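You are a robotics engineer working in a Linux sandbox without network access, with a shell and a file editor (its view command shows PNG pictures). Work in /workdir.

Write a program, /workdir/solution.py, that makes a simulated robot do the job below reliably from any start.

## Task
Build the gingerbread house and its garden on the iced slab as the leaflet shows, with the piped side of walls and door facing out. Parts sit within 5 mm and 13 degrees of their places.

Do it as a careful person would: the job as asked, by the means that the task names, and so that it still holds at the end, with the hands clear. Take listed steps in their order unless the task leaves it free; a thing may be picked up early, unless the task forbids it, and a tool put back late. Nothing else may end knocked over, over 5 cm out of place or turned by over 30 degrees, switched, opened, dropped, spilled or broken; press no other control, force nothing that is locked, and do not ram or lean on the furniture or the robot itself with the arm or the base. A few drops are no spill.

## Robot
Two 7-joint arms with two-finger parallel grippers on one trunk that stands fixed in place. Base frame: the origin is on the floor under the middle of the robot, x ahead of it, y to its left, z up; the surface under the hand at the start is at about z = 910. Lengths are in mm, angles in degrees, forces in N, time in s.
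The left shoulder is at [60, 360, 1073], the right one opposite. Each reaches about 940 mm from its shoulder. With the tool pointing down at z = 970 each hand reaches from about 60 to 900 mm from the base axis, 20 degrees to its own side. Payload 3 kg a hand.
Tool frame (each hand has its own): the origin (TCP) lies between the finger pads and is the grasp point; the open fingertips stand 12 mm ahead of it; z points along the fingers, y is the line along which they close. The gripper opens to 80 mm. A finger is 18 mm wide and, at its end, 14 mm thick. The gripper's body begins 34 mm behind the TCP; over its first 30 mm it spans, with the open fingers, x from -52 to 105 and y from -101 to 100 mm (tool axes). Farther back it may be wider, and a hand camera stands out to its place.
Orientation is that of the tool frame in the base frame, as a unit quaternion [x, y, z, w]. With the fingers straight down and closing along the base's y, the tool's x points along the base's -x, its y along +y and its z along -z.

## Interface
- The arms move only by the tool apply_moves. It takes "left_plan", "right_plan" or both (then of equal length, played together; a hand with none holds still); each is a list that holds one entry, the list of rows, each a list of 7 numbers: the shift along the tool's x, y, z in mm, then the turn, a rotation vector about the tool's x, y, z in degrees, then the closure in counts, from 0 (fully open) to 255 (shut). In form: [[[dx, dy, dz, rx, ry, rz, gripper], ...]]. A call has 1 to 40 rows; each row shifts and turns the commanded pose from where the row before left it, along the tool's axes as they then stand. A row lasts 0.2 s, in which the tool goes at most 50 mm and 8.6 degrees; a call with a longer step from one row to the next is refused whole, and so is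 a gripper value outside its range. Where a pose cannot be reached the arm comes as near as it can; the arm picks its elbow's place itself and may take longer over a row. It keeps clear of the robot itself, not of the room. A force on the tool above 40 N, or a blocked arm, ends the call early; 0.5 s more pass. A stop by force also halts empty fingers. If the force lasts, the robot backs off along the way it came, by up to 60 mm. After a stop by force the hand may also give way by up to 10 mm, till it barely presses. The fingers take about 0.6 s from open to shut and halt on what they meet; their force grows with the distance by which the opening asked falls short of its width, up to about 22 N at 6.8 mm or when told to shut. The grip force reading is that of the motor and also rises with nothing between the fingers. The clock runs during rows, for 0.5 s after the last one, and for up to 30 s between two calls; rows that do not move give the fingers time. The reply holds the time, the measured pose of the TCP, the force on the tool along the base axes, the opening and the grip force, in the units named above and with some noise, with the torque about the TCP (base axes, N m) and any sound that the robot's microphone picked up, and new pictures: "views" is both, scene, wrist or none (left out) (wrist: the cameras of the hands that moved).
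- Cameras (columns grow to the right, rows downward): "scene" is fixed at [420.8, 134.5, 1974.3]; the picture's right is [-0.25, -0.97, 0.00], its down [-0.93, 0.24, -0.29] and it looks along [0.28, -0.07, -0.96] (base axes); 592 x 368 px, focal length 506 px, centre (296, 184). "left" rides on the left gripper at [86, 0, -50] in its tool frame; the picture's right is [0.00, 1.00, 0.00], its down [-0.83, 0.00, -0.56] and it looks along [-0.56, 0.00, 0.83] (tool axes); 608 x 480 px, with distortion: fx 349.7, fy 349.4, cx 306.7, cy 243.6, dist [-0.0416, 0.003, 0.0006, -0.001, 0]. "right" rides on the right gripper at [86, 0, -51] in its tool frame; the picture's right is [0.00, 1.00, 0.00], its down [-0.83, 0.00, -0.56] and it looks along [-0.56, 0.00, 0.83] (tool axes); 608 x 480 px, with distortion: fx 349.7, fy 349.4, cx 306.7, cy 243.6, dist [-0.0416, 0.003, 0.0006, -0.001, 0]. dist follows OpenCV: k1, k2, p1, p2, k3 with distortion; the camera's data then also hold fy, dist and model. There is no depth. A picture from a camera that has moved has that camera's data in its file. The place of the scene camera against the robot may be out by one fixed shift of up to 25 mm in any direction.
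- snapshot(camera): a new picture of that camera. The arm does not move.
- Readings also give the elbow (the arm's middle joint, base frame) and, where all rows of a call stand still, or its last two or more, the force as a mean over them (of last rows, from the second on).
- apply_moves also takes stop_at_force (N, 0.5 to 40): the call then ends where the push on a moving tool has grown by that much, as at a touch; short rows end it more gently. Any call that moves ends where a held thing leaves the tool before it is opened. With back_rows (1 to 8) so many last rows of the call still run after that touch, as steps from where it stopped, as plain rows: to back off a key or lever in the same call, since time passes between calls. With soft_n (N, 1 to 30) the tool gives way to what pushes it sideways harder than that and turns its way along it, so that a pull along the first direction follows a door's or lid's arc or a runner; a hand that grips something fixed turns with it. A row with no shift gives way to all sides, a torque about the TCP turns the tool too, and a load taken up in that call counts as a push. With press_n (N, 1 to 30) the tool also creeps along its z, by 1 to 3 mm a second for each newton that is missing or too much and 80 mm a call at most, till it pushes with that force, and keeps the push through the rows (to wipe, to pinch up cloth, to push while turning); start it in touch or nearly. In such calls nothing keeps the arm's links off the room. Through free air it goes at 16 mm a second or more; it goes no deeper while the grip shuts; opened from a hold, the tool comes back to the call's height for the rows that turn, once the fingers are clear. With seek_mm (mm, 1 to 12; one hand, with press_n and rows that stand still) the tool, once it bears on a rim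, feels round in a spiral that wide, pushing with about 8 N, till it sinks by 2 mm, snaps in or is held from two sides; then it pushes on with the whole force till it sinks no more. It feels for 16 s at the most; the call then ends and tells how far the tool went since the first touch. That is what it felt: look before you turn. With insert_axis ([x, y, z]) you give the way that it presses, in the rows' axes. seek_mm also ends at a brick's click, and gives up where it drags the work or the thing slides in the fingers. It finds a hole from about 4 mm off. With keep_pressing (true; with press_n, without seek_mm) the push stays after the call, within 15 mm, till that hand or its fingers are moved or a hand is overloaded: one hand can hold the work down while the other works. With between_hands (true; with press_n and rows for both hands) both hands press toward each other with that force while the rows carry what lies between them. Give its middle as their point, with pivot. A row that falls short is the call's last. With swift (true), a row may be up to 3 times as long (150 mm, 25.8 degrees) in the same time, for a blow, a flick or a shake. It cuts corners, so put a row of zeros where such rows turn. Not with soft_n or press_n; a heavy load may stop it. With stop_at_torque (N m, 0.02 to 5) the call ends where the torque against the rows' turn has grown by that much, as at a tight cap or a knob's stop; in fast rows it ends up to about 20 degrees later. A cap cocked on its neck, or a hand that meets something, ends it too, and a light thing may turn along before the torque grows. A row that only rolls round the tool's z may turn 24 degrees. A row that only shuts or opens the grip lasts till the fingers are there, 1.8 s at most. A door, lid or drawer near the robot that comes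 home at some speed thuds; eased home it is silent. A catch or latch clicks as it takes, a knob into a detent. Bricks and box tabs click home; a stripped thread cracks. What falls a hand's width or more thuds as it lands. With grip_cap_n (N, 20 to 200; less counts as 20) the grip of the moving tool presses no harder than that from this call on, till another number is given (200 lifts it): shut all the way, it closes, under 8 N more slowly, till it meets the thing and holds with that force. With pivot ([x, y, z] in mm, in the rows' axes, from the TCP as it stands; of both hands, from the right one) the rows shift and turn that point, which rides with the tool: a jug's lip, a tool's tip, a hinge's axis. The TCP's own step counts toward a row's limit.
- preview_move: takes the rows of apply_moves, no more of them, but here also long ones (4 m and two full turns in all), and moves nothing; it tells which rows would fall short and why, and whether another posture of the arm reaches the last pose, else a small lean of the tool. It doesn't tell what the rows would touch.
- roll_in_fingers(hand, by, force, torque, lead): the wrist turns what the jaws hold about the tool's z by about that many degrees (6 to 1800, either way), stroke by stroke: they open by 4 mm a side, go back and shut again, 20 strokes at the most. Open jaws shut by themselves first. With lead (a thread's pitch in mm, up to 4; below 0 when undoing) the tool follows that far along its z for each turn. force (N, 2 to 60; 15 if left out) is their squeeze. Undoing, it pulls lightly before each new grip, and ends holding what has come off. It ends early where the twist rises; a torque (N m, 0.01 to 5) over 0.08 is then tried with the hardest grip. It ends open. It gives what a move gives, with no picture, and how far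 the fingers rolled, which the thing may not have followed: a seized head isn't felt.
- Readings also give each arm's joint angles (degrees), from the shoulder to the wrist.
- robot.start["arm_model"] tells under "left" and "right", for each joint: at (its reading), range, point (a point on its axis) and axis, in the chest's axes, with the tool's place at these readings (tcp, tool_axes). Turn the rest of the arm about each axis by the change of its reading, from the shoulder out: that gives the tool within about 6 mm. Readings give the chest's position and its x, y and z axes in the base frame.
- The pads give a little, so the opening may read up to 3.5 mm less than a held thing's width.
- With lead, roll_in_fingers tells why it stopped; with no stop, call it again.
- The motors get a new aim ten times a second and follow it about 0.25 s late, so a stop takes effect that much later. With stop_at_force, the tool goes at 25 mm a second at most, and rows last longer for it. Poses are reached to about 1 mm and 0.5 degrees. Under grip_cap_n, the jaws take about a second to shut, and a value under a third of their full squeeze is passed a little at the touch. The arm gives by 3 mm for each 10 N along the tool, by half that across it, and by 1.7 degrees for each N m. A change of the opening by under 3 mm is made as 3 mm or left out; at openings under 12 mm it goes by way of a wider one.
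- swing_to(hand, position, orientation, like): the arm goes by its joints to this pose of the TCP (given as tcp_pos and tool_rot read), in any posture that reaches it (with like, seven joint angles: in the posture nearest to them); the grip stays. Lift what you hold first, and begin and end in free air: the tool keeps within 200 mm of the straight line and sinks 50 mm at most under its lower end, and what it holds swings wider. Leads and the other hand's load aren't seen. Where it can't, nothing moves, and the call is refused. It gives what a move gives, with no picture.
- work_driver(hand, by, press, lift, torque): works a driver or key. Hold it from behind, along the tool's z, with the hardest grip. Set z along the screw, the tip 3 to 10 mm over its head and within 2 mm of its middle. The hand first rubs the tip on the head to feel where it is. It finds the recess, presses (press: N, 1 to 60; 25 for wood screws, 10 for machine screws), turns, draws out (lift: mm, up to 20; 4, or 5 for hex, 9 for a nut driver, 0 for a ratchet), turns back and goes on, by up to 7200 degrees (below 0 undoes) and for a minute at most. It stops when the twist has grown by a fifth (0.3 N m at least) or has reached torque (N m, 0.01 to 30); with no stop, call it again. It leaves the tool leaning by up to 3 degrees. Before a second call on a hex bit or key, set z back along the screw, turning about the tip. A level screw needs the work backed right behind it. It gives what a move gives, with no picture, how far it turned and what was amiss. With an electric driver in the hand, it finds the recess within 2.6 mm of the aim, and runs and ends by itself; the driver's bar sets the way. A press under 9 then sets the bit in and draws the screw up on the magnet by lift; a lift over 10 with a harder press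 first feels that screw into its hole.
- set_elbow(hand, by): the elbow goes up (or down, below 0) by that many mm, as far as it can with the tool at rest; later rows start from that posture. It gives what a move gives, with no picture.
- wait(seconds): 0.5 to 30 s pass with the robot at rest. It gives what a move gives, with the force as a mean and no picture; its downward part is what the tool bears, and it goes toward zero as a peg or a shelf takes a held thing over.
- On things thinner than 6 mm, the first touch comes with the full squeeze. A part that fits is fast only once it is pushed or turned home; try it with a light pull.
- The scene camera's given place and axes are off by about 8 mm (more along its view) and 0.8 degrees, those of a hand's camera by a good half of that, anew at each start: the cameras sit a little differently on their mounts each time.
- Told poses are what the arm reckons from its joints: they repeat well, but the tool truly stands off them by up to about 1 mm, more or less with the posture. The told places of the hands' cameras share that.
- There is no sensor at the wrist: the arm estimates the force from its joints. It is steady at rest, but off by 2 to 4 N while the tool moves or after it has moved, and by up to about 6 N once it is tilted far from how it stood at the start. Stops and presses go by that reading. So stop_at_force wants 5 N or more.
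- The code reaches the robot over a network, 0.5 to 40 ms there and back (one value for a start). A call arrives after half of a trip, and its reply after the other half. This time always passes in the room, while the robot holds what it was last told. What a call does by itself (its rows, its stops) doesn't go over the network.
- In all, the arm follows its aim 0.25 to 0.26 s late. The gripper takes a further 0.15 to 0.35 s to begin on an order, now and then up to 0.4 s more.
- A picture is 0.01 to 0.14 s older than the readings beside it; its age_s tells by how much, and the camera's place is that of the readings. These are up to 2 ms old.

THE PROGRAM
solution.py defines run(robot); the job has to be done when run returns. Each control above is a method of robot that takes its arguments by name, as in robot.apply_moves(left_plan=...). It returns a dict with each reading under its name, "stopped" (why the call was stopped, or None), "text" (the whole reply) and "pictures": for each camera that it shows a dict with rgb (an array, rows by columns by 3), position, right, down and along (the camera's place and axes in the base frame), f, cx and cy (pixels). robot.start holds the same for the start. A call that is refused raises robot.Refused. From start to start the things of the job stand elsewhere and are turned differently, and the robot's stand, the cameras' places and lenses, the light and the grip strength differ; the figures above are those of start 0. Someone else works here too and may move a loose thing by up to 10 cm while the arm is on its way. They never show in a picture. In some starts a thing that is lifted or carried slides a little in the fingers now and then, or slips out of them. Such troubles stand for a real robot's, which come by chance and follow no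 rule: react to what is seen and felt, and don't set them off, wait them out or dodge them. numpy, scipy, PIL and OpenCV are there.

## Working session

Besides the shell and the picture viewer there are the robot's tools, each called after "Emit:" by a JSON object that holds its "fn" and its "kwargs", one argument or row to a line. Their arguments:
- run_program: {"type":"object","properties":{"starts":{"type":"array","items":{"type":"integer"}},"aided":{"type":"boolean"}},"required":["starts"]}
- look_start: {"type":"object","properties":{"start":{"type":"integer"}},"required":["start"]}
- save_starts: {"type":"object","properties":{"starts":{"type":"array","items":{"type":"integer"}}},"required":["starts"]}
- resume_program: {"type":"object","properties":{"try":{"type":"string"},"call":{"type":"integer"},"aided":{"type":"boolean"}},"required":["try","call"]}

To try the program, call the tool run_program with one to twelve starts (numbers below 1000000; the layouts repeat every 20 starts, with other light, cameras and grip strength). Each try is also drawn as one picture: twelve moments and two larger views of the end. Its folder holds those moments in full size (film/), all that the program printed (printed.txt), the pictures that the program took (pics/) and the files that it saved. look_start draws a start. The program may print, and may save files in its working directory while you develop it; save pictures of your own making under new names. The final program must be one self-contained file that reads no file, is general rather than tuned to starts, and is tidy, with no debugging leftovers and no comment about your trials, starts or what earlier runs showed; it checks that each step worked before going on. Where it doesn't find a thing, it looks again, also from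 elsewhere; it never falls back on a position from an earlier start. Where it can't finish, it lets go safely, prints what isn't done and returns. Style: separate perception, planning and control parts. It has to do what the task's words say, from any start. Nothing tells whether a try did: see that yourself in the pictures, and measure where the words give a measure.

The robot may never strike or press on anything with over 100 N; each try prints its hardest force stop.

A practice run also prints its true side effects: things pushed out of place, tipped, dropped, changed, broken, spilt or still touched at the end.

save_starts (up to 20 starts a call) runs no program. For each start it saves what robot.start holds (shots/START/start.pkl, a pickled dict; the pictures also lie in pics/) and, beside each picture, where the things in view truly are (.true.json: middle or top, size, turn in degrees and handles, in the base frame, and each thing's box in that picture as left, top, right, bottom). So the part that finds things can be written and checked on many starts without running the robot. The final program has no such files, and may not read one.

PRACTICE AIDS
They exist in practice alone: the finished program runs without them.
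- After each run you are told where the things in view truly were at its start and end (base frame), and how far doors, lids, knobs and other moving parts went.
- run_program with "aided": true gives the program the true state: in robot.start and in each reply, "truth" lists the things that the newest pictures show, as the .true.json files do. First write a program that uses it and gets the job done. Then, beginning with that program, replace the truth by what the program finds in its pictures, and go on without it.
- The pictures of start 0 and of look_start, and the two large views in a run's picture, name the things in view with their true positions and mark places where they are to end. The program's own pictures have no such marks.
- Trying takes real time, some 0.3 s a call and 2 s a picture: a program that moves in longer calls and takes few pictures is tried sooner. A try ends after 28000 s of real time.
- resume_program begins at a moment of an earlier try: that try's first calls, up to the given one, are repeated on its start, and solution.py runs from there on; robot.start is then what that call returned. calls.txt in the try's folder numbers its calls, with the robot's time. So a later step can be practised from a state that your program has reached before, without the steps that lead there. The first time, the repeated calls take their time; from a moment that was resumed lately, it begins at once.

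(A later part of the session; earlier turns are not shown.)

```bash
cd /workdir; cat src/d_planning.py | head -330
```

```text
# --------------------------------------------------------------------------------------------
# Planning: reach, clearance, routes, viewpoints and grasps
# --------------------------------------------------------------------------------------------

DOWN = turn(y=180)
STANDOFF = 60.0
FULL_REACH = 712.0
UPPER_ARM, FOREARM, WRIST_OFFSET, WRIST_TO_TCP = 326.6, 392.8, 88.0, 207.0
HAND_BALLS = np.array([(0, y, -70, 45) for y in (-68, -23, 23, 68)]
                      + [(88, 0, -70, 32), (0, 0, -15, 45), (0, 0, -140, 55), (0, 0, -215, 62)], float)
SHUT_TIP = box((-9, 9), (-14, 14), (FINGERTIP,))
PUSH_PLAY = 4.0
UNDERSIDE = unit(box((-1, 0, 1), (-1, 0, 1), (-1,)))


class Posture:
    """How an arm stands, elbow up, for each of a stack of tool poses.

    Its slack tells how far the wrist is from flipping over, which it does where the tool tilts up
    past the forearm's line.
    """

    def __init__(self, shoulder, poses):
        self.poses = poses = np.reshape(poses, (-1, 4, 4))
        axis = poses[:, :3, 2]
        forearm = unit(poses[:, :3, 3] - WRIST_TO_TCP * axis - shoulder)
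        for _ in range(4):
            outwards = unit(forearm - axis * dot(forearm, axis))
            wrist = poses[:, :3, 3] - WRIST_TO_TCP * axis - WRIST_OFFSET * outwards
            along, span = unit(wrist - shoulder), np.linalg.norm(wrist - shoulder, axis=1, keepdims=True)
            above, length = unit(UP - along * along[:, 2:]), np.clip(span, 200, UPPER_ARM + FOREARM - 1)
            ahead = (UPPER_ARM ** 2 - FOREARM ** 2 + length ** 2) / (2 * length)
            rise = np.sqrt(UPPER_ARM ** 2 - ahead ** 2)
            slope = np.arctan2(rise, length - ahead) + np.radians(12.1)
            forearm = along * np.cos(slope) - above * np.sin(slope)
        elbow = shoulder + ahead * along + rise * above
        self.reach, self.bend = span[:, 0], angle_between(forearm, axis) * np.sign(dot(forearm, outwards)[:, 0])
        self.swivel = angle_between(np.cross(forearm, axis), np.cross(above, along))
        self.slack = self.bend * np.clip((135 - self.swivel) / 45, 0.2, 1.4)
        roll = np.degrees(np.arctan2(dot(outwards, poses[:, :3, 1]), -dot(outwards, poses[:, :3, 0])))[:, 0]
        self.roll = (225 - np.sign(shoulder[1]) * roll) % 360 - 225
        self.links = np.stack([elbow + (wrist - elbow) * share for share in np.linspace(0, 1, 6)], 1)

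    @property
    def strain(self):
        """Zero for an easy pose, growing towards the joints' ends, and infinite beyond them."""
        shares = np.array([(self.reach - 680) / (FULL_REACH - 680), (400 - self.reach) / 100, (48 - self.slack) / 32,
                           (self.bend - 140) / 25, (self.swivel - 60) / 50, (np.abs(self.roll + 45) - 120) / 35])
        return np.where(shares.max(0) > 1, np.inf, 2 * (np.maximum(shares, 0) ** 2).sum(0))

    @property
    def underside(self):
        return np.concatenate([self.links[:, k, None] + 70 * UNDERSIDE for k in (3, 4, 5)], 1)

    def balls(self):
        """Centres and radii of balls that cover the arm."""
        centres = np.concatenate([self.links, apply(self.poses, HAND_BALLS[:, :3])], 1)
        return centres, np.r_[np.full(self.links.shape[1], 75), HAND_BALLS[:, 3]]

    def room_from(self, other):
        """For each pose, the distance to the nearest part of another arm's postures."""
        (mine, radii), (theirs, _) = self.balls(), other.balls()
        distances = np.linalg.norm(mine[:, None, :, None] - theirs[None, :, None], axis=-1)
        return (distances - radii[:, None] - radii).min((1, 2, 3))

    def forearm_room(self, other):
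        """For each pose, the forearm's distance from another arm in its pose of the same index."""
        theirs, radii = other.balls()
        return (np.linalg.norm(self.links[:, :, None] - theirs[:, None], axis=-1) - 75 - radii).min((1, 2))


class HeightMap:
    """The heights that a travelling hand has to stay above: the things' tops with a margin."""

    CELL, CORNER, SIZE = 4.0, np.array([0.0, -900.0]), (350, 450)

    def __init__(self, things, margin, lowest):
        tops = np.full(self.SIZE, -np.inf, np.float32)
        for thing in things:
            points = apply(thing.pose, thing.shape.cloud)
            np.maximum.at(tops, self.cells(points), points[:, 2])
        width = 2 * round(margin / self.CELL) + 1
        grown = cv2.dilate(tops, cv2.getStructuringElement(cv2.MORPH_ELLIPSE, (width, width)))
        self.heights = np.maximum(grown + margin, lowest)

    def cells(self, points):
        cells = np.clip(((points[..., :2] - self.CORNER) / self.CELL).astype(int), 0, np.subtract(self.SIZE, 1))
        return cells[..., 0], cells[..., 1]

    def lift(self, posture, points):
        """How far each pose has to rise for the arm, and points that ride on the tool, to be clear."""
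        points = np.concatenate([apply(posture.poses, points), posture.underside], 1)
        return np.maximum((self.heights[self.cells(points)] - points[..., 2]).max(1), 0)


def hand_points(gap):
    cloud = hand_shape(10 * int(np.ceil(gap / 10))).cloud
    return cloud[cloud[:, 2] > -112]


def stride(a, b):
    """The length of a move, with a degree counted as five millimetres."""
    step = untwist(inverse(a) @ b)
    return max(np.linalg.norm(step[:3]), 5 * np.linalg.norm(step[3:]))


def blend(a, b, share):
    return a @ twist(share * untwist(inverse(a) @ b))


def righted(pose, share):
    """A tool's pose with a share of its tilt taken out."""
    return about(pose[:3, 3], twist(share * untwist(aligning(pose[:3, 2], -UP)))) @ pose


def glide(shoulder, start, end):
    """Close poses from start to end in a straight line.

    The tool rolls the way that the wrist can follow, and rights itself meanwhile as far as it takes
    to keep the wrist from flipping.
    """
    tilt = aligning(start[:3, 2], end[:3, 2])
    roll = untwist(inverse(tilt @ start) @ end)[5]
    wanted, options = min(Posture(shoulder, [start, end]).slack.min() - 1, 35), []
    for righting, way in itertools.product((0, 0.3, 0.6, 1), (roll, roll - np.copysign(360, roll))):
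        shares = np.linspace(0, 1, int(max(stride(start, end), 5 * abs(way)) / 12) + 2)
        turns = [twist(share * untwist(tilt)) @ start @ turn(z=share * way) for share in shares]
        path = np.array([righted(placed_at((start + share * (end - start))[:3, 3], turned),
                                 righting * np.sin(np.pi * share)) for share, turned in zip(shares, turns)])
        posture = Posture(shoulder, path)
        past_stop = np.abs(np.diff(posture.roll)).max() > 180
        options.append((max(wanted - posture.slack.min(), 0) + 100 * past_stop, path))
        if not options[-1][0]:
            break
    return min(options, key=lambda option: option[0])[1]


def eased(shoulder, path):
    """The path with the tool leaning outwards wherever the arm would not reach otherwise."""
    path = path.copy()
    for _ in range(40):
        for k in np.nonzero(Posture(shoulder, path).reach > FULL_REACH + 1)[0]:
            axis = unit(np.cross(path[k, :3, 3] - shoulder, UP))
            path[k] = about(path[k, :3, 3], turn(*axis)) @ path[k]
    return path


def route(shoulder, start, end, points, heights):
    """A path that rises as far as needed, crosses over all that is in the way, and comes down."""
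    path = glide(shoulder, start, end)
    for _ in range(3):
        levels = path[:, 2, 3] + heights.lift(Posture(shoulder, eased(shoulder, path)), points)
        path[:, 2, 3] = np.minimum(np.maximum.accumulate(levels), np.maximum.accumulate(levels[::-1])[::-1])
        steps = np.arange(len(path))
        path[:, 2, 3] = (path[:, 2, 3] - 12 * np.abs(steps[:, None] - steps)).max(1)
    rise, descent = glide(shoulder, start, path[0]), glide(shoulder, path[-1], end)
    return np.concatenate([[start], eased(shoulder, np.concatenate([rise[1:-1], path, descent[1:-1]])), [end]])


class Viewpoints:
    """The poses from which an arm's camera can look at a point, clear of the scene and the other arm."""

    def __init__(self, shoulder, point, distances, heights, other=None):
        grid = np.array(list(itertools.product(range(-180, 180, 15), range(25, 100, 10), distances, (0, -14, 14))))
        azimuth, depression = np.radians(grid[:, :2].T)
        sights = np.c_[np.cos(depression) * np.cos(azimuth), np.cos(depression) * np.sin(azimuth), -np.sin(depression)]
        eyes = point - grid[:, 2:3] * sights
        poses = np.tile(np.eye(4), (len(grid), 1, 1))
        poses[:, :3, :3] = Rotation.from_euler("ZY", np.c_[grid[:, 0], 124 + grid[:, 1] + grid[:, 3]], True).as_matrix()
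        poses[:, :3, 3] = eyes - poses[:, :3, :3] @ CAMERA_IN_TOOL[:3, 3]
        costs = Posture(shoulder, poses).strain + np.abs(grid[:, 3]) / 20
        keep = np.nonzero(np.isfinite(costs))[0]
        posture = Posture(shoulder, poses[keep])
        free = heights.lift(posture, hand_points(80)[::3]) <= 0
        keep = keep[free if other is None else free & (posture.room_from(other) > 35)]
        self.point, self.poses, self.eyes, self.costs = point, poses[keep], eyes[keep], costs[keep]

    def nearest(self, azimuth, depression):
        """The pose that looks most nearly in the given direction."""
        wish = apply(turn(z=azimuth) @ turn(y=depression), (1, 0, 0))
        askew = (np.degrees(np.arctan2(-self.poses[:, 0, 1], self.poses[:, 1, 1])) - azimuth + 180) % 360 - 180
        return self.poses[np.argmin(self.costs + angle_between(self.point - self.eyes, wish) / 6 + np.abs(askew) / 30)]

    def best_for(self, sights, start):
        """The pose whose pictures tell most about a thing's pose.

        Each sight gives the thing at one of its stations, the other things, and another eye that sees it there.
        """
        known = [np.diag(np.array([5, 5, 5, 8, 8, 8]) ** -2.0) + information(*sight) for sight in sights]
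        costs = self.costs + np.array([stride(start, pose) for pose in self.poses]) / 500
        lever = np.r_[1, 1, 1, np.full(3, np.radians(sights[0][0].shape.radius))] ** 2
        tried = []
        for k in np.argsort(costs):
            if len(tried) < 30 and all(np.linalg.norm(self.eyes[k] - self.eyes[j]) > 70 for _, j in tried):
                doubts = [np.diag(inverse(before + information(thing, others, self.eyes[k]))) @ lever
                          for before, (thing, others, _) in zip(known, sights)]
                tried.append((3 * np.log(doubts).mean() + costs[k], k))
        return self.poses[min(tried)[1]]


def information(thing, others, eye):
    """The normal matrix that a picture from eye would add to the fit of a thing's pose."""
    total = np.zeros((6, 6))
    for colour in thing.colours:
        local, across = outline(thing, colour, others, eye)
        pull = across / dot(across, across)
        slopes = np.c_[pull, np.radians(np.cross(local - thing.shape.middle, pull))]
        total += slopes.T @ slopes
    return total


class Surroundings:
    """The things near some poses of a part, for exact checks of a hand's clearance."""

    def __init__(self, world, part, poses):
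        things, middles, backdrop = world.scene(part), apply(poses, [part.shape.middle]), world.backdrop
        near = [thing for thing in things
                if np.linalg.norm(thing.middle - middles, axis=-1).min() < thing.shape.radius + 170]
        self.trays = [(inverse(thing.pose), thing.shape) for thing in near if not isinstance(thing, Part)]
        self.edges, self.points = (
            np.vstack([np.zeros((0, 3))] + [apply(thing.pose, thing.shape.cloud if of_parts else thing.shape.edges[0])
                                            for thing in near if isinstance(thing, Part) == of_parts])
            for of_parts in (False, True))
        self.backdrop, self.heights = backdrop, HeightMap(things, 10, TABLE + 20)

    def room(self, pose, gap):
        """The hand's distance from the surroundings, up to 8 mm; that from table and trays counts double."""
        corners = apply(pose, hand_shape(gap).corners)
        low = corners[corners[:, 2] < TABLE + 32]
        room = 2 * min([corners[:, 2].min() - TABLE]
                       + [shape.distance(apply(back, low)).min() for back, shape in self.trays if len(low)])
        if room > 1:
            room = min(room, hand_room(pose, gap, self.points))
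        return min(room, 2 * hand_room(pose, gap, self.edges)) if room > 1 else room

    def hindrance(self, shoulder, tools):
        """For each tool pose, the cost of the arm's strain and of its nearness to the scene and the leaflet."""
        posture = Posture(shoulder, tools)
        corners = apply(inverse(self.backdrop.pose) @ tools, hand_shape(40).corners)
        depths = -self.backdrop.shape.distance(corners.reshape(-1, 3)).reshape(len(tools), -1).min(1)
        costs = np.maximum(posture.strain, Posture(shoulder, shift(z=20) @ tools).strain) + np.maximum(depths, 0) / 10
        return np.where(self.heights.lift(posture, np.zeros((0, 3))) > 0, np.inf, costs)


def hand_room(pose, gap, points):
    """The hand's distance from points, counted up to 8 mm."""
    local = pose[:3, :3].T @ (points - pose[:3, 3]).T
    x, y, z = np.abs(local[0]), np.abs(local[1]), local[2]
    near = ((z < -26) & (((x < 31) & (y < 110)) | ((y < 27) & (x < 115)))) | ((z < 20) & (x < 19) & (y < gap / 2 + 34))
    return hand_shape(gap).distance(local.T[near]).min(initial=8.0) if near.any() else 8.0


@dataclass
class Hold:
    """An arm's grip on a part at some pose, and the opening with which the fingers come or go."""
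    cost: float
    arm: object
    grip: Grip
    part: np.ndarray
    gap: int

    @property
    def tool(self):
        return self.part @ self.grip.pose


class Station:
    """One end of a part's way: the poses that it may have there, each with a cost.

    Where it is picked up, it may be lying otherwise till the fingers shut.
    """

    def __init__(self, world, part, poses, costs, lying=None):
        self.part, self.poses, self.costs, self.lying = part, poses, costs, lying
        self.around = Surroundings(world, part, poses)

    @functools.cache
    def arm_costs(self, arm, grip):
        """Each pose's cost with an arm and a grip: higher on the other arm's side, and where a hand was blocked."""
        tools, across = self.poses @ grip.pose, np.maximum(-self.poses[:, 1, 3] * np.sign(arm.shoulder[1]), 0) / 100
        blocked = sum(np.abs((tools - tool) * (60, 60, 60, 1)).max((1, 2)) < 20 for tool in self.part.blocked_tools)
        return self.around.hindrance(arm.shoulder, tools) + self.costs + across + 4 * blocked

    def best_hold(self, arm, grip, limit):
        """The hold with this arm and grip that is easiest and has most room, if one costs less than limit."""
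        best, costs = None, self.arm_costs(arm, grip)
        for k in np.argsort(costs):
            if not costs[k] < limit:
                break
            tool = self.poses[k] @ grip.pose
            own_points = apply(self.poses[k] if self.lying is None else self.lying, self.part.shape.cloud)
            shut_room = self.around.room(tool, round(grip.width))
            for play in (9, 6, 3.5):
                gap, cost = min(80, round(grip.width + 2 * play)), costs[k] + (9 - play) / 6
                needed = max(6 / (max(limit - cost, 0) + 1), 1)
                if cost >= limit or shut_room <= needed:
                    continue
                room = min(shut_room, 2 * hand_room(tool, gap, own_points))
                for step in (0, 15, 35, STANDOFF):
                    for way in (tool @ shift(z=-step), shift(z=step) @ tool)[:1 + bool(step)]:
                        room = min(room, self.around.room(way, gap)) if room > needed else room
                if room > needed:
                    limit = cost + max(6 / room - 1, 0)
                    best = Hold(limit, arm, grip, self.poses[k], gap)
        return best


def level(kind, pose):
    """The pose that looks the same for a sort of part and has its y axis most nearly level."""
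    if kind.round:
        return pose @ turn(z=heading(pose[2, :2]))
    return min(pose @ kind.symmetries, key=lambda same: abs(same[2, 1]))


def tip_towards(pose, direction):
    """The shift of a tool that brings the fingertips' foremost edge in a direction to where the TCP was."""
    return shift(-9 * np.sign(np.round(pose[:3, 0] @ direction, 3)), 0, -FINGERTIP)


def all_grips(part, pose):
    """A part's grips, and more from above on its spans as it lies; the shallower ones stop just short of the table."""
    grips, down = list(part.kind.grips), -level(part.kind, pose)[2, :3]
    for span in part.kind.spans:
        towards, tilts = unit(down - span.closing * (down @ span.closing)), range(-span.tilt, span.tilt + 1, 15)
        for depth, cost in ((6, 3), (2.3, 3.6), (0.8, 6.5)) * bool(towards @ down > 0.6):
            cost += 3 * part.failed_widths.count(span.width)
            grips += [Grip(shift(*depth * towards) @ grip.pose @ tip_towards(grip.pose, towards), grip.width, grip.cost)
                      for grip in pinches(span.closing, span.width, [span.middle], tilts, cost=cost, towards=towards)]
    return grips
```

```bash
cd /workdir; sed -n 331,600p src/d_planning.py
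```

```text
def source_of(world, part):
    """Where a part is picked up. A lying rod swings into line as the fingers shut."""
    poses = level(part.kind, part.pose) @ part.kind.symmetries
    swings = (0, -12, 12, -24, 24) if part.kind is WAFERS else (0,)
    return Station(world, part, np.concatenate([about(part.middle, turn(z=swing)) @ poses for swing in swings]),
                   np.repeat(np.abs(swings) / 4, len(poses)), part.pose)


def plan_transfer(arms, grips, source, target, limit=24.0):
    """The holds, at pick and put, with which one hand most easily takes a part from a source to a target."""
    options = [(grip.cost + source.arm_costs(arm, grip).min() + target.arm_costs(arm, grip).min(), arm, grip)
               for arm, grip in itertools.product(arms, grips)]
    best = None
    for bound, arm, grip in sorted(options, key=lambda option: option[0]):
        if bound >= limit:
            break
        pick = source.best_hold(arm, grip, limit - grip.cost - target.arm_costs(arm, grip).min())
        put = pick and target.best_hold(arm, grip, limit - grip.cost - pick.cost)
        if put:
            best, limit = [pick, put], grip.cost + pick.cost + put.cost - 0.3
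    return best


@functools.cache
def room_between_hands(giving, taking):
    """How near two hands on one part come to each other while one arrives and the other leaves."""
    points, other = hand_points(giving.width + 18)[::3], hand_shape(min(80, round(taking.width + 18)))
    return min(other.distance(apply(inverse(taking.pose @ shift(z=-come)) @ giving.pose @ shift(z=-go), points)).min()
               for come, go in ((0, 0), (30, 0), (STANDOFF, 0), (0, 30), (0, STANDOFF)))


def meeting(part, pick, put, spot, heights):
    """The cost and the part's pose for passing it from one hand to the other above a spot."""
    poses = ANY_TURNS @ shift(*-part.shape.middle)
    poses[:, :3, 3] += spot
    slants = np.array([angle_between((poses @ hold.grip.pose)[:, :3, 2], -UP) for hold in (pick, put)])
    poses, costs = poses[slants.max(0) < 110], ((slants / 60) ** 2).sum(0)[slants.max(0) < 110]
    if not len(poses):
        return np.inf, None

    def postures(back):
        return [Posture(hold.arm.shoulder, poses @ hold.grip.pose @ shift(z=-back)) for hold in (pick, put)]

    poses[:, 2, 3] += np.max([heights.lift(posture, hand_shape(80).corners)
                              for posture in postures(0) + postures(2 * STANDOFF)], 0)
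    for giver, taker in (postures(0), postures(2 * STANDOFF)):
        room = np.minimum(giver.forearm_room(taker), taker.forearm_room(giver))
        costs = costs + (giver.strain + taker.strain) / 2 + np.maximum(60 - room, 0) / 10
    return costs.min(), poses[costs.argmin()]


def plan_handover(arms, grips, source, target, spot, heights, limit=36.0):
    """The holds with which one hand picks a part up and gives it above a spot, and the other takes and puts it."""
    picks, puts = ([hold for arm in arms for grip in choice if (hold := station.best_hold(arm, grip, 16))]
                   for station, choice in ((source, grips), (target, source.part.kind.grips)))
    pairs = [(pick.grip.cost + pick.cost + 2 * (put.grip.cost + put.cost), pick, put)
             for pick, put in itertools.product(picks, puts) if pick.arm is not put.arm]
    best = None
    for bound, pick, put in sorted(pairs, key=lambda pair: pair[0])[:600]:
        room = room_between_hands(pick.grip, put.grip) if bound < limit else 0
        if room > 5 and bound + 40 / room < limit:
            cost, pose = meeting(source.part, pick, put, spot, heights)
            if bound + 40 / room + cost < limit:
                give, take = (Hold(cost, hold.arm, hold.grip, pose, min(80, round(hold.grip.width + 18)))
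                              for hold in (pick, put))
                best, limit = [pick, give, take, put], bound + 40 / room + cost - 0.5
    return best


def seat_of(world, part):
    """Where a part may be let go in or just over its seat."""
    seats, lifts = world.slab.pose @ part.seat @ part.kind.symmetries, (0, 2, 4, 6)
    return Station(world, part, np.concatenate([shift(z=lift) @ seats for lift in lifts]), np.repeat(lifts, len(seats)))


def settled(part, pose, trays):
    """A part's pose after it has sunk straight onto the tray or the table under its middle."""
    above = np.r_[apply(pose, part.shape.middle)[:2], TABLE + 100]
    surface = max(above[2] - cast(trays, above, above - UP[None])[0][0], TABLE)
    return shift(z=surface - apply(pose, part.shape.corners)[:, 2].min()) @ pose


def clearance(part, pose, things):
    """The least distance of a part at a pose from things, leaving out what it merely rests on."""
    points = apply(shift(z=3) @ pose, part.shape.cloud)
    near = [thing for thing in things
            if np.linalg.norm(thing.middle - points[0]) < thing.shape.radius + 2 * part.shape.radius + 15]
    return min((thing.shape.distance(apply(inverse(thing.pose), points)).min() for thing in near), default=15)


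def in_slabs_way(world, points, margin=0.0):
    """Whether any of the points lies on the slab or where it may be drawn to."""
    points = apply(inverse(world.slab.pose), points)[..., :2]
    return (np.abs(points - (-105, 0)) < np.add((225, 170), margin)).all(-1).any()


def onward_costs(arms, world, part, poses):
    """For poses that differ only in place and heading, how hard one arm would find the way on to the part's seat."""
    poses = poses @ inverse(poses[0]) @ level(part.kind, poses[0])
    source, target = Station(world, part, poses, 0), seat_of(world, part)
    costs = [grip.cost + source.arm_costs(arm, grip) + target.arm_costs(arm, grip).min()
             for arm, grip in itertools.product(arms, all_grips(part, poses[0]))
             if target.arm_costs(arm, grip).min() < 12]
    return np.min([np.full(len(poses), 20), *costs], 0)


def parking_for(arms, world, part, rest, beside_slab=False):
    """Where a part may be let go lying in a given way: on a free spot of the board or near the table's front.

    A gumdrop may lean a little, since it then drops onto its foot.
    """
    others = [thing for thing in world.scene(part) if thing is not world.board]
    points = np.vstack([apply(thing.pose, thing.shape.cloud) for thing in others])
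    zones = [apply(world.board.pose, box(range(-88, -57, 10), range(25, 160, 10), (0,)))] * int(part.shape.radius < 60)
    zones += [box((430,), range(y, y + 200, 20), (TABLE,)) for y in ((-320, 140) if beside_slab else (-200, 20))]
    leans = (0, 10, 20, 30) if part.kind in GUMDROP_KINDS.values() else (0,)
    lies_so = level(part.kind, part.pose)[2] @ level(part.kind, rest)[2] > 0.95
    goals, costs = [], []
    for spots in zones:
        spot = max(spots, key=lambda spot: np.linalg.norm((points - spot)[:, :2], axis=1).min())
        futile = lies_so and np.linalg.norm((part.middle - spot)[:2]) < 20
        for yaw, lean in itertools.product(range(0, 360, 15), leans):
            goal = placed_at(spot, turn(z=yaw) @ turn(y=-lean) @ rest) @ shift(*-part.shape.middle)
            goals.append(shift(z=1) @ settled(part, goal, [world.board]))
            in_the_way = beside_slab and in_slabs_way(world, apply(goal, part.shape.corners), 10)
            costs.append((lean / 15) ** 2 + 8 * futile + max(12 - clearance(part, goals[-1], others), 0)
                         + max(3 - clearance(part, goals[-1], [world.board]), 0) * 5 + 100 * in_the_way)
    onward = np.repeat(onward_costs(arms, world, part, np.array(goals[::len(leans)])), len(leans))
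    return Station(world, part, np.array(goals), costs + (onward - onward.min()) / 2)


def openness(arms, part, pose, obstacles):
    """How well a part lies for being taken, in mm: with room from what stands higher, and within easy reach."""
    points = apply(pose, part.shape.cloud)
    room = KDTree(obstacles[obstacles[:, 2] > points[:, 2].min() + 3, :2]).query(points[:, :2])[0].min()
    reach = min(np.linalg.norm(points.mean(0) - arm.shoulder) for arm in arms)
    return min(room, 70) - max(reach - 640, 0) / 3


def outlying(point):
    """Below 1 well within the table and the arms' reach, and growing outwards."""
    return (np.abs(point[:2] - (650, 0)) / (230, 420)).max()


def drag_moves(arms, world, part):
    """The level moves that bring a part into the open, over known table and past other things, best first."""
    others, trays = world.scene(part), world.trays
    obstacles = np.vstack([apply(thing.pose, thing.shape.cloud) for thing in others])
    least, before = min(clearance(part, part.pose, others), 2) - 1.5, openness(arms, part, part.pose, obstacles)
    ups = [pose[:3, :3] @ rest[2, :3] for pose in part.pose @ part.kind.symmetries for rest in part.kind.rests]
    flat = about(part.middle, aligning(max(ups, key=lambda up: up[2]), UP)) @ part.pose
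    options = []
    for way in np.vstack([(tray.pose @ spins(24 if tray is world.slab else 4))[:, :3, 0] for tray in trays]):
        for length in range(10, 261, 10):
            end = settled(part, shift(*length * way) @ flat, trays)
            blocked = clearance(part, shift(*length * way) @ part.pose, others) < least
            if blocked or outlying(apply(end, part.shape.middle)) > max(outlying(part.middle), 1):
                break
            gain = openness(arms, part, end, obstacles) - before
            options += [(length / 8 - gain, length * way)] * bool(gain > 5)
    return [move for _, move in sorted(options, key=lambda option: option[0])]


def plan_stroke(arms, world, part, tools, move):
    """The arm, the tool pose (of the given ones) and the move with which shut fingertips come down and go along."""
    around = Surroundings(world, part, np.array([part.pose, shift(*move) @ part.pose]))
    costs = np.array([around.hindrance(arm.shoulder, tools) + around.hindrance(arm.shoulder, shift(*move) @ tools)
                      for arm in arms]) + np.arange(len(tools)) / 50
    steps = [*np.linspace(0, 1, 6)[:, None] * move, 30 * UP, 60 * UP, move + 30 * UP]
    for a, t in zip(*np.unravel_index(np.argsort(costs, None), costs.shape)):
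        if costs[a, t] < 20 and all(around.room(shift(*step) @ tools[t], 0) > 3 for step in steps):
            return arms[a], tools[t], move
    return None


def pushing_tools(part, way):
    """Tool poses with the shut fingertips just behind a part that is to go a way, low and upright ones first."""
    frame = shift(*part.middle) @ turn(z=heading(way))
    cloud, tools = apply(inverse(frame) @ part.pose, part.shape.cloud), []
    low, high = cloud[:, 2].min(), cloud[:, 2].max()
    leans = ((0, 0), (0, 15), (15, 0), (-15, 0), (0, -10), (0, 30), (30, 0), (-30, 0))
    for height, lean, spin in itertools.product(np.arange(low + 2, high - 4, 6), leans, spins(4)):
        orientation = turn(*lean) @ DOWN @ spin
        tip, back = apply(orientation, SHUT_TIP), -orientation[:3, 2]
        beside = cloud[cloud[:, 2] > height - 1]
        beside = beside - np.outer(beside[:, 2] - height, back / back[2])
        if ((np.abs(beside[:, 1]) < 8) & (beside[:, 2] > height + 3)).sum() > 10:
            rear = beside[np.abs(beside[:, 1]) < 17, 0].min() - PUSH_PLAY
            place = shift(rear - tip[:, 0].max(), -tip[:, 1].mean(), height - tip[:, 2].min())
            tools.append(frame @ place @ orientation)
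    return np.array(tools)


def dragging_tools(part):
    """Tool poses with the shut fingertips on top of a part."""
    cloud = apply(part.pose, part.shape.cloud)
    spots = (part.middle + box(*[np.array([0, -0.4, 0.4]) * part.shape.radius] * 2, (0,)))[:, :2]
    under = [cloud[np.linalg.norm(cloud[:, :2] - spot, axis=1) < 5] for spot in spots]
    tops = [np.r_[points[:, :2].mean(0), points[:, 2].max()] for points in under if len(points) > 3]
    return np.array([shift(*top) @ spin @ lean @ tip_towards(lean, -UP) for top in tops
                     for lean in (turn(y=180), turn(y=200), turn(y=160), turn(y=220)) for spin in spins(12)])


def plan_shove(arms, world, part):
    """The stroke that brings a part into the open, and how deep the fingertips bear on it.

    They push it from behind if there is room for them, and else drag it from above.
    """
    moves, on_top = drag_moves(arms, world, part)[:60], dragging_tools(part)
    pushes = ((pushing_tools(part, unit(move)), move + PUSH_PLAY * unit(move), 0) for move in moves)
    drags = ((on_top, move, 1.2 if part.kind.squeeze else 3) for move in moves[:30])
    for tools, move, depth in itertools.chain(pushes, drags):
        stroke = len(tools) and plan_stroke(arms, world, part, tools, move)
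        if stroke:
            return *stroke, depth
    return None


def plan_nudge(arms, world, part):
    """The stroke that pushes a part, which leans in its slot, back onto its foot."""
    top = 0.8 * part.shape.corners[:, 2].max() * UP
    move = (apply(world.slab.pose @ part.seat, top) - apply(part.pose, top)) * (1, 1, 0)
    way = unit(move)
    start = apply(part.pose, top) - 100 * way
    start += (min(cast([part], start, start + way[None])[0][0], 100) - 9) * way
    leans = [turn(z=heading(way)) @ turn(y=tilt) @ spin for tilt in range(160, 119, -10) for spin in spins(2)]
    tools = np.array([shift(*start + aside * np.cross(way, UP)) @ lean @ tip_towards(lean, way)
                      for aside in (0, -8, 8) for lean in leans])
    return plan_stroke(arms, world, part, tools, move + 7.5 * way)


def footprint_room(tray, others, move):
    """The least distance from other things that a tray keeps while it slides by a level move."""
    points = np.vstack([apply(thing.pose, thing.shape.cloud) for thing in others])
    points = apply(inverse(tray.pose), points[points[:, 2] < TABLE + 25])
    low, high = tray.shape.corners.min(0)[:2], tray.shape.corners.max(0)[:2]
    steps = np.linspace(0, 1, 12)[:, None, None] * (move @ tray.pose[:3, :3])[:2]
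    return np.maximum(low - points[:, :2] + steps, points[:, :2] - steps - high).max(2).min()


def plan_draw(tray, shoulder, point, reach, others):
    """The shortest slide of a tray, clear of other things, that brings a point on it within reach of a shoulder."""
    moves = box(range(0, -241, -8), range(-32, 33, 8), (0,))
    excess = np.linalg.norm((apply(tray.pose, point) + moves - shoulder)[:, :2], axis=1) - reach
    costs = np.linalg.norm(moves * [1, 1.5, 1], axis=1) + 20 * np.maximum(excess, 0)
    wanted = min(footprint_room(tray, others, np.zeros(3)), 8)
    return moves[min(np.argsort(costs)[:100],
                     key=lambda k: costs[k] + 15 * max(wanted - footprint_room(tray, others, moves[k]), 0))]
```

```bash
cd /workdir; cat src/b_kit.py
```

```text
# --------------------------------------------------------------------------------------------
# The kit. A flat part's frame lies in the middle of its foot, with the piped face towards -x.
# The slab's frame lies on the icing, in the middle of the house.
# --------------------------------------------------------------------------------------------

TABLE = 910.0
SLAB_HEIGHT = 18.0
SLOT_DEPTH = 8.0
FINGERTIP = 12.0
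FACING, ACROSS, UPRIGHT = np.eye(3)


def slot(x, y, size_x, size_y):
    return "dark", box((x - size_x / 2, x + size_x / 2), (y - size_y / 2, y + size_y / 2), (-1, 0))


def spot(x, y, radius):
    return "dark", lathe([(radius, -1), (radius, 0)], 16 if radius > 8 else 12) + [x, y, 0]


def square(half_width, heights):
    return box((-half_width, half_width), (-half_width, half_width), heights)


def window(y, z):
    return "piping", box((-4.1, -3), y, z)


def bead(colour, start, end, width=2.2):
    """A line piped on the face between two points in (y, z)."""
    aside = unit(np.subtract(end, start))[::-1] * [width / 2, -width / 2]
    return colour, plate([start - aside, start + aside, end + aside, end - aside], 1.0) - [3.6, 0, 0]


def on_both_faces(pieces):
    return pieces + [(colour, corners * [-1, 1, 1]) for colour, corners in pieces]


def piped(colour, line, width=2.2):
    return [bead(colour, *ends, width) for ends in itertools.pairwise(line)]


def gable(window_sides, ornament):
    """A gable wall with its hooks for the roof, two windows, a zigzag under each slope and half an ornament."""
    zigzag = [(11.8 + 7.5 * (k // 2) + 3.3 * (k % 2), 84.5 - 5.85 * (k // 2) - 5.2 * (k % 2)) for k in range(11)]
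    wall = [("brown", plate([(0, 0), (52, 0), (52, 58.3), (7.2, 93), (0, 85.6)])),
            ("brown", plate([(52, 46.3), (63, 56.7), (59, 65.4), (57.6, 65.7), (52, 58.3)]))]
    piping = [window(window_sides, (23.4, 45.2)), *piped("piping", zigzag), *piped("piping", ornament, 1.8)]
    return Shape(mirrored(wall + piping), 0.9)


def arch(radius, steps):
    return [(radius * np.cos(a), 34 + radius * np.sin(a)) for a in np.linspace(0, np.pi, steps + 1)]


def tree(colour, top, joint):
    """A tree biscuit: two halves with a slit between them, joined between two heights."""
    tiers = [[(15.9, 0), (15.9, 10.8)], [(15.9, 10.8), (29.3, 12.2), (29.1, 13.7), (17.1, 34.3)],
             [(17.1, 34.3), (23.3, 35), (22.9, 36.5), (12.1, 55)], [(12.1, 55), (16.3, 55.7), (16.1, 57.2), top]]
    halves = [(colour, plate(tier + [(4.25, tier[0][1]), (4.25, tier[-1][1])])) for tier in tiers]
    dashes = [bead("stripe", *ends)
              for ends in (((7, 20.3), (23, 17.3)), ((7, 41.3), (18.3, 38.7)), ((6.8, 61.3), (12, 58.7)))]
    return Shape(mirrored(halves + on_both_faces(dashes)) + [(colour, box((-3.5, 3.5), (-4.3, 4.3), joint))], 0.8)


def scallops(cusps, bulge):
    """A row of piped scallops along the top of a roof panel."""
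    line = [(cusps + rise, x + along)
            for x in range(-52, 52, 13) for along, rise in ((0, 0), (4.2, bulge), (8.8, bulge))]
    beads = piped("piping", [*line, (cusps, 52)], 1.8)
    return [(colour, apply(shift(z=2.7) @ turn(y=90), corners)) for colour, corners in beads]


def banded(colour, radius, length, band_colour, bands, width):
    """A rod along z with coloured bands round it."""
    rings = [(band_colour, lathe([(radius + 0.1, z - width / 2), (radius + 0.1, z + width / 2)], 12)) for z in bands]
    return Shape([(colour, lathe([(radius, 0), (radius, length)], 12))] + rings)


SLAB = Shape(
    [("white", box((-164.5, 79.5), (-130, 130), (-SLAB_HEIGHT, -0.02))),
     *[("black", box(x, y, (-SLAB_HEIGHT, -2))) for x, y in (
         ((-166.5, -164), (-132, 132)), ((79, 81.5), (-132, 132)),
         ((-164, 79), (-132, -129)), ((-164, 79), (129, 132)))],
     slot(42, 0, 8.5, 105.5), slot(-42, 0, 8.5, 105.5), slot(-53.5, 0, 8.5, 33.5), slot(10, -86, 23.5, 23.5),
     slot(-80, 94, 8.5, 33.5), slot(-80, 94, 33.5, 8.5)]
    + mirrored([slot(0, 46, 84, 8.5), slot(-149, 74, 8.5, 61.5), spot(-149, 26, 5.75)])
    + [spot(-97, y, 11.9) for y in (-40, -75, -110)]
    + [spot(-67 - 15 * k, 4 if k % 2 else -4, 5.95) for k in range(7)])
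HALF_STAR = [(radius * np.sin(k * np.pi / 5), 69.5 + radius * np.cos(k * np.pi / 5))
             for k, radius in enumerate((9, 4.2) * 3)]
PLAIN_GABLE, STAR_GABLE = gable((11, 36.3), []), gable((25.4, 43), HALF_STAR)
SIDE_WALL = Shape([("brown", box((-3.5, 3.5), (-37.3, 37.3), (0, 56)))]
                  + mirrored([window((7.3, 27), (21.3, 43))]), 0.9)
DOOR = Shape([("cocoa", plate([(16, 0), (-16, 0)] + arch(16, 8)))]
             + piped("trim", [(12.2, 9), *arch(12.2, 6), (-12.2, 9)]), 0.9)
FENCE = Shape([("brown", box((-3.5, 3.5), (-30, 30), (0, 30)))]
              + [("brown", plate([(y - 6, 30), (y + 6, 30), (y, 38)])) for y in range(-24, 25, 12)]
              + on_both_faces([bead("piping", (y, 10.5), (y, 32)) for y in range(-24, 25, 12)]
                              + [bead("piping", (-27, 20), (27, 20))]), 0.5)
GREEN_TREE = tree("green", (8.3, 69), (0, 36.5))
WHITE_TREE = tree("white", (4.3, 78), (37.5, 78))
CHIMNEY = Shape([("brown", square(11, (0, 102))), ("white", square(11.2, (102, 111)))]
                + [("piping", square(11.5, (z - 0.6, z + 0.6))) for z in range(20, 93, 12)], 1.2)
ROOF = Shape([("brown", box((-55, 55), (-25, 25), (0, 6))), ("pink", lathe([(9, 5), (9, 22), (7, 24)]))]
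             + mirrored(scallops(5.2, 3.8) + scallops(17.2, 3.8)), 0.8)
STICK = banded("white", 5, 62, "stripe", np.arange(6) * 10 + 6, 5)
WAFER = banded("wood", 6.5, 112, "chocolate", np.arange(9) * 12 + 8, 3.6)
GUMDROPS = {colour: Shape([(colour, lathe([(10, 0), (11, 1), (10.4, 15), (7.2, 22)]))])
            for colour in ("red", "green", "yellow")}

RACK = Shape([("wood", box((-256, 30), (-192, 73), (-12, 0))), ("wood", box((-252, 26), (-188, 69), (0, 8)))])
BOARD = Shape([("wood", box((-113, 177), (-44, 225), (-12, 0))), ("wood", box((-15, 15), (110, 203), (0, 14))),
               ("wood", box((48, 168), (-7, 7), (0, 4.5)))]
              + [("wood", box((x - 4, x + 4), (y - 21, y + 21), (0, 10))) for x in (71, 142) for y in (90, 175)]
              + mirrored([("wood", box((x - 4, x + 4), (7, 12.5), (0, 14))) for x in (72, 144)]))
BACKDROP = Shape([("white", np.vstack([box((110, 500), (-290, 290), (-SLAB_HEIGHT,)),
                                       box((270, 500), (-290, 290), (230,))]))])


@functools.lru_cache(maxsize=None)
def hand_shape(gap):
    """The gripper, its camera and the wrist in the tool frame, at a given opening."""
    y = gap / 2
    fingers = mirrored([
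        ("hand", box((-9, 9), (y, y + 14), (-6, 12))),
        ("hand", np.vstack([box((-9, 9), (y, y + 14), (-6,)), box((-10.5, 10.5), (y + 8, y + 26), (-24, -36))]))])
    camera = [(x, y, z) for x, z in ((70, -70), (82, -87), (107, -70), (95, -52)) for y in (-19, 19)]
    return Shape(fingers + [("hand", corners) for corners in (
        np.vstack([box((-18, 18), (-98, 98), (-34,)), box((-23, 23), (-102, 102), (-45, -110))]),
        box((-52, -20), (-19, 19), (-46, -88)),
        np.array(camera, float),
        np.vstack([box((20,), (-7, 7), (-92, -104)), box((80,), (-7, 7), (-70, -82))]),
        lathe([(48, -100), (48, -260)], 8))])


@dataclass(frozen=True, eq=False)
class Grip:
    """A way to hold a part: the tool's pose in the part's frame."""
    pose: np.ndarray
    width: float
    cost: float


@dataclass(frozen=True, eq=False)
class Span:
    """A place where a part can be pinched at all, and by how much the fingers may tilt there."""
    closing: np.ndarray
    width: float
    middle: tuple
    tilt: int = 45


@dataclass(frozen=True, eq=False)
class Kind:
    """What is known of a sort of part: its looks, its symmetries, how it is held and how it may lie.

    Its grips are made for setting it in; its spans serve once it has fallen. The fingers shut on
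    most parts with a capped force, but squeeze what even that would crush only by so many
    millimetres. A brittle part does not bear the grip of both hands at once.
    """
    shape: Shape
    colours: tuple
    symmetries: np.ndarray
    grips: list
    spans: list
    rests: list
    squeeze: float = 0.0
    brittle: bool = False

    @property
    def round(self):
        return len(self.symmetries) > 12


def pinches(closing, width, points, tilts, backs=(0,), cost=0.0, towards=-UP):
    """Grips at points, coming from a direction tilted about the closing line, the TCP a little back."""
    grips = []
    for (rank, point), tilt, back, flip in itertools.product(enumerate(points), tilts, backs, (1, -1)):
        y, z = flip * np.asarray(closing, float), apply(turn(*np.multiply(closing, tilt)), towards)
        pose = shift(*(point - back * z))
        pose[:3, :3] = np.c_[np.cross(y, z), y, z]
        grips.append(Grip(pose, width, cost + 0.3 * rank + (tilt / 35) ** 2 + back / 5))
    return grips


def spins(count):
    return np.array([turn(z=360 * k / count) for k in range(count)])


def rod_symmetries(length):
    return np.concatenate([spins(24), spins(24) @ about((0, 0, length / 2), turn(y=180))])


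def by_faces(points):
    return pinches(FACING, 7, points, range(-45, 46, 15))


def by_edges(width, points):
    return pinches(ACROSS, width, points, (-15, 15, *range(-60, 61, 10)), cost=1.0)


def across(width, heights, tilt=45):
    return [Span(ACROSS, width, (0, 0, z), tilt) for z in heights]


def upright(height, places):
    return [Span(UPRIGHT, height, (0, y, height / 2)) for y in places]


def faces(places, heights):
    return [Span(FACING, 7, point) for point in box((0,), places, heights)]


FLAT_RESTS = [turn(), turn(y=90), turn(y=-90)]
TREE_SPANS = (across(58.5, [13], 15) + across(46.5, [36], 15) + across(32, [0.5, 3], 30)
              + faces((-11, 11), (10, 28, 46)) + faces([0], [62]))
PLAIN_GABLES, STAR_GABLES = (
    Kind(shape, ("brown", "piping"), spins(1), by_faces([(0, 0, 72), (0, 0, 78), (0, -20, 66), (0, 20, 66)]),
         upright(66, (-50, 50)) + faces((-42, -20, 0, 20, 42), (10, 32, 54)) + faces((-15, 15), [72]), FLAT_RESTS)
    for shape in (PLAIN_GABLE, STAR_GABLE))
SIDE_WALLS = Kind(SIDE_WALL, ("brown", "piping"), spins(1),
                  by_faces([(0, 0, 43), (0, 0, 48), (0, -14, 46), (0, 14, 46)]),
                  across(74.6, (10, 28, 46)) + upright(56, (-30, -15, 0, 15, 30)) + faces((-27, 0, 27), (10, 28, 46)),
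                  FLAT_RESTS)
DOORS = Kind(DOOR, ("cocoa", "trim"), spins(1), by_edges(32, [(x, 0, z) for x in (-2, -4, -6, -7.5) for z in (27, 31)]),
             across(32, (4, 14, 24)) + upright(50, [0]) + faces((-7, 7), (8, 24, 38)), FLAT_RESTS, brittle=True)
FENCES = Kind(FENCE, ("brown", "piping"), spins(2), by_faces([(0, 0, 27)]) + by_edges(60, [(0, 0, 24), (0, 0, 28)]),
              across(60, (4, 22)) + upright(38, (-18, 6, 18)) + faces((-21, 0, 21), (9, 24)), FLAT_RESTS[:2])
GREEN_TREES = Kind(GREEN_TREE, ("green", "stripe"), spins(2), by_faces([(0, 0, 54), (0, 0, 60)]),
                   TREE_SPANS + upright(69, [0]), FLAT_RESTS[:2])
WHITE_TREES = Kind(WHITE_TREE, ("white", "stripe"), spins(2), by_faces([(0, 16, 54), (0, 16, 59), (0, 0, 68)]),
                   TREE_SPANS, FLAT_RESTS[:2])
CHIMNEYS = Kind(CHIMNEY, ("brown", "piping"), spins(4),
                pinches(ACROSS, 22, [(0, 0, 92), (0, 0, 100)], range(0, 61, 15)),
                across(22, (4, 15, 40, 65, 90, 106)), [turn(), turn(y=90)])
ROOFS = Kind(ROOF, ("brown", "piping", "pink"), spins(2),
             [grip for spin in spins(12)[:6] for grip in
              pinches(spin[:3, 1], 18, [(0, 0, 17)], (0, -15, 15, -28, 28, -38, 38, -48, 48), backs=(4, 7, 9.5))],
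             [Span(ACROSS, 50, (x, 0, 3)) for x in (-46, -25, 25, 46)]
             + [Span(UPRIGHT, 6, point) for point in box((-45, -25, 25, 45), (-14, 14), [3])], [turn(), turn(y=180)])
STICKS = Kind(STICK, ("stripe",), rod_symmetries(62), pinches(ACROSS, 10, [(0, 0, 49), (0, 0, 55)], range(0, 61, 15)),
              across(10, (3, 12, 31, 50, 59)), [turn(), turn(y=90)], 1.8)
WAFERS = Kind(WAFER, ("chocolate", "wood"), rod_symmetries(112),
              pinches(ACROSS, 13, [(0, 0, z) for z in (56, 44, 68, 32, 80)], range(0, 46, 15), backs=(7.5, 9),
                      towards=FACING),
              across(13, (32, 44, 56, 68, 80)), [turn(y=90)], 0.7)
GUMDROP_KINDS = {colour: Kind(shape, (colour,), spins(24),
                              pinches(ACROSS, 21, [(0, 0, 10), (0, 0, 13)], range(0, 81, 10), backs=(7, 9))
                              + pinches(ACROSS, 21, [(0, 0, 10)], (0, 20, 40, 60), (7, 9), towards=UP),
                              across(21, [11]) + upright(22, [0]), [turn(), turn(y=90), turn(y=180)])
                 for colour, shape in GUMDROPS.items()}


class Part(Thing):
    """A part of the kit: where the kit holds it, where it belongs on the slab and how it gets there.

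    On its way in it is lined up at each of the stages, given as offsets from its seat.
    """

    def __init__(self, name, kind, tray, home, seat, stages=((0, 0, SLOT_DEPTH + 3),)):
        super().__init__(name, kind.shape, kind.colours)
        self.kind, self.tray, self.home = kind, tray, home
        self.seat, self.stages = shift(z=-SLOT_DEPTH) @ seat, np.array(stages, float)
        self.failed_widths, self.blocked_tools = [], []


class World:
    """Everything on the table, with the parts in the order of the leaflet's steps."""

    def __init__(self):
        self.slab = Thing("slab", SLAB, ("dark",))
        self.backdrop = Thing("leaflet", BACKDROP)
        self.rack = rack = Thing("rack", RACK, ("wood",))
        self.board = board = Thing("board", BOARD, ("wood",))
        self.trays = [self.slab, rack, board]
        between_gables, over_tree, on_top = ((0, 0, 70), (0, 0, 11)), ((0, 0, 73), (0, 0, 11)), ((0, 0, 14),)
        self.parts = [
            Part("plain gable", PLAIN_GABLES, rack, shift(), shift(42) @ turn(z=180)),
            Part("star gable", STAR_GABLES, rack, shift(-45), shift(-42)),
            Part("left side wall", SIDE_WALLS, rack, shift(-90), shift(0, 46) @ turn(z=-90), between_gables),
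            Part("right side wall", SIDE_WALLS, rack, shift(-135), shift(0, -46) @ turn(z=90), between_gables),
            Part("chimney", CHIMNEYS, board, shift(), shift(10, -86)),
            Part("door", DOORS, rack, shift(-150, -135), shift(-53.5), ((-45, 0, 25), (0, 0, 11))),
            Part("right roof panel", ROOFS, board, shift(108, 90, 10), shift(0, -32.2, 73.6) @ turn(x=37.6), on_top),
            Part("left roof panel", ROOFS, board, shift(108, 175, 10), shift(0, 32.2, 73.6) @ turn(x=-37.6), on_top),
            Part("wafer roll", WAFERS, board, None, shift(-56, 0, 94.8) @ turn(y=90), on_top),
            Part("green tree", GREEN_TREES, rack, shift(0, -135), shift(-80, 94)),
            Part("white tree", WHITE_TREES, rack, shift(-75, -135), shift(-80, 94) @ turn(z=90), over_tree),
            *[Part(f"{colour} gumdrop", GUMDROP_KINDS[colour], board, None, shift(-97, y))
              for colour, y in (("red", -40), ("green", -75), ("yellow", -110))],
            Part("right fence", FENCES, rack, shift(-225), shift(-149, -74)),
            Part("left fence", FENCES, rack, shift(-180), shift(-149, 74)),
            Part("left stick", STICKS, board, shift(0, 180), shift(-149, 26)),
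            Part("right stick", STICKS, board, shift(0, 130), shift(-149, -26))]

    def scene(self, *left_out):
        return [thing for thing in self.trays + self.parts if thing.known and thing not in left_out]

    def load(self, carrier):
        return [part for part in self.parts if part.carrier is carrier]

    def slots(self, tray):
        """The shapes and places of the parts for which a tray has slots."""
        if tray is self.slab:
            return [(part.shape, part.seat) for part in self.parts]
        return [(part.shape, part.home) for part in self.parts if part.tray is tray and part.home is not None]
```

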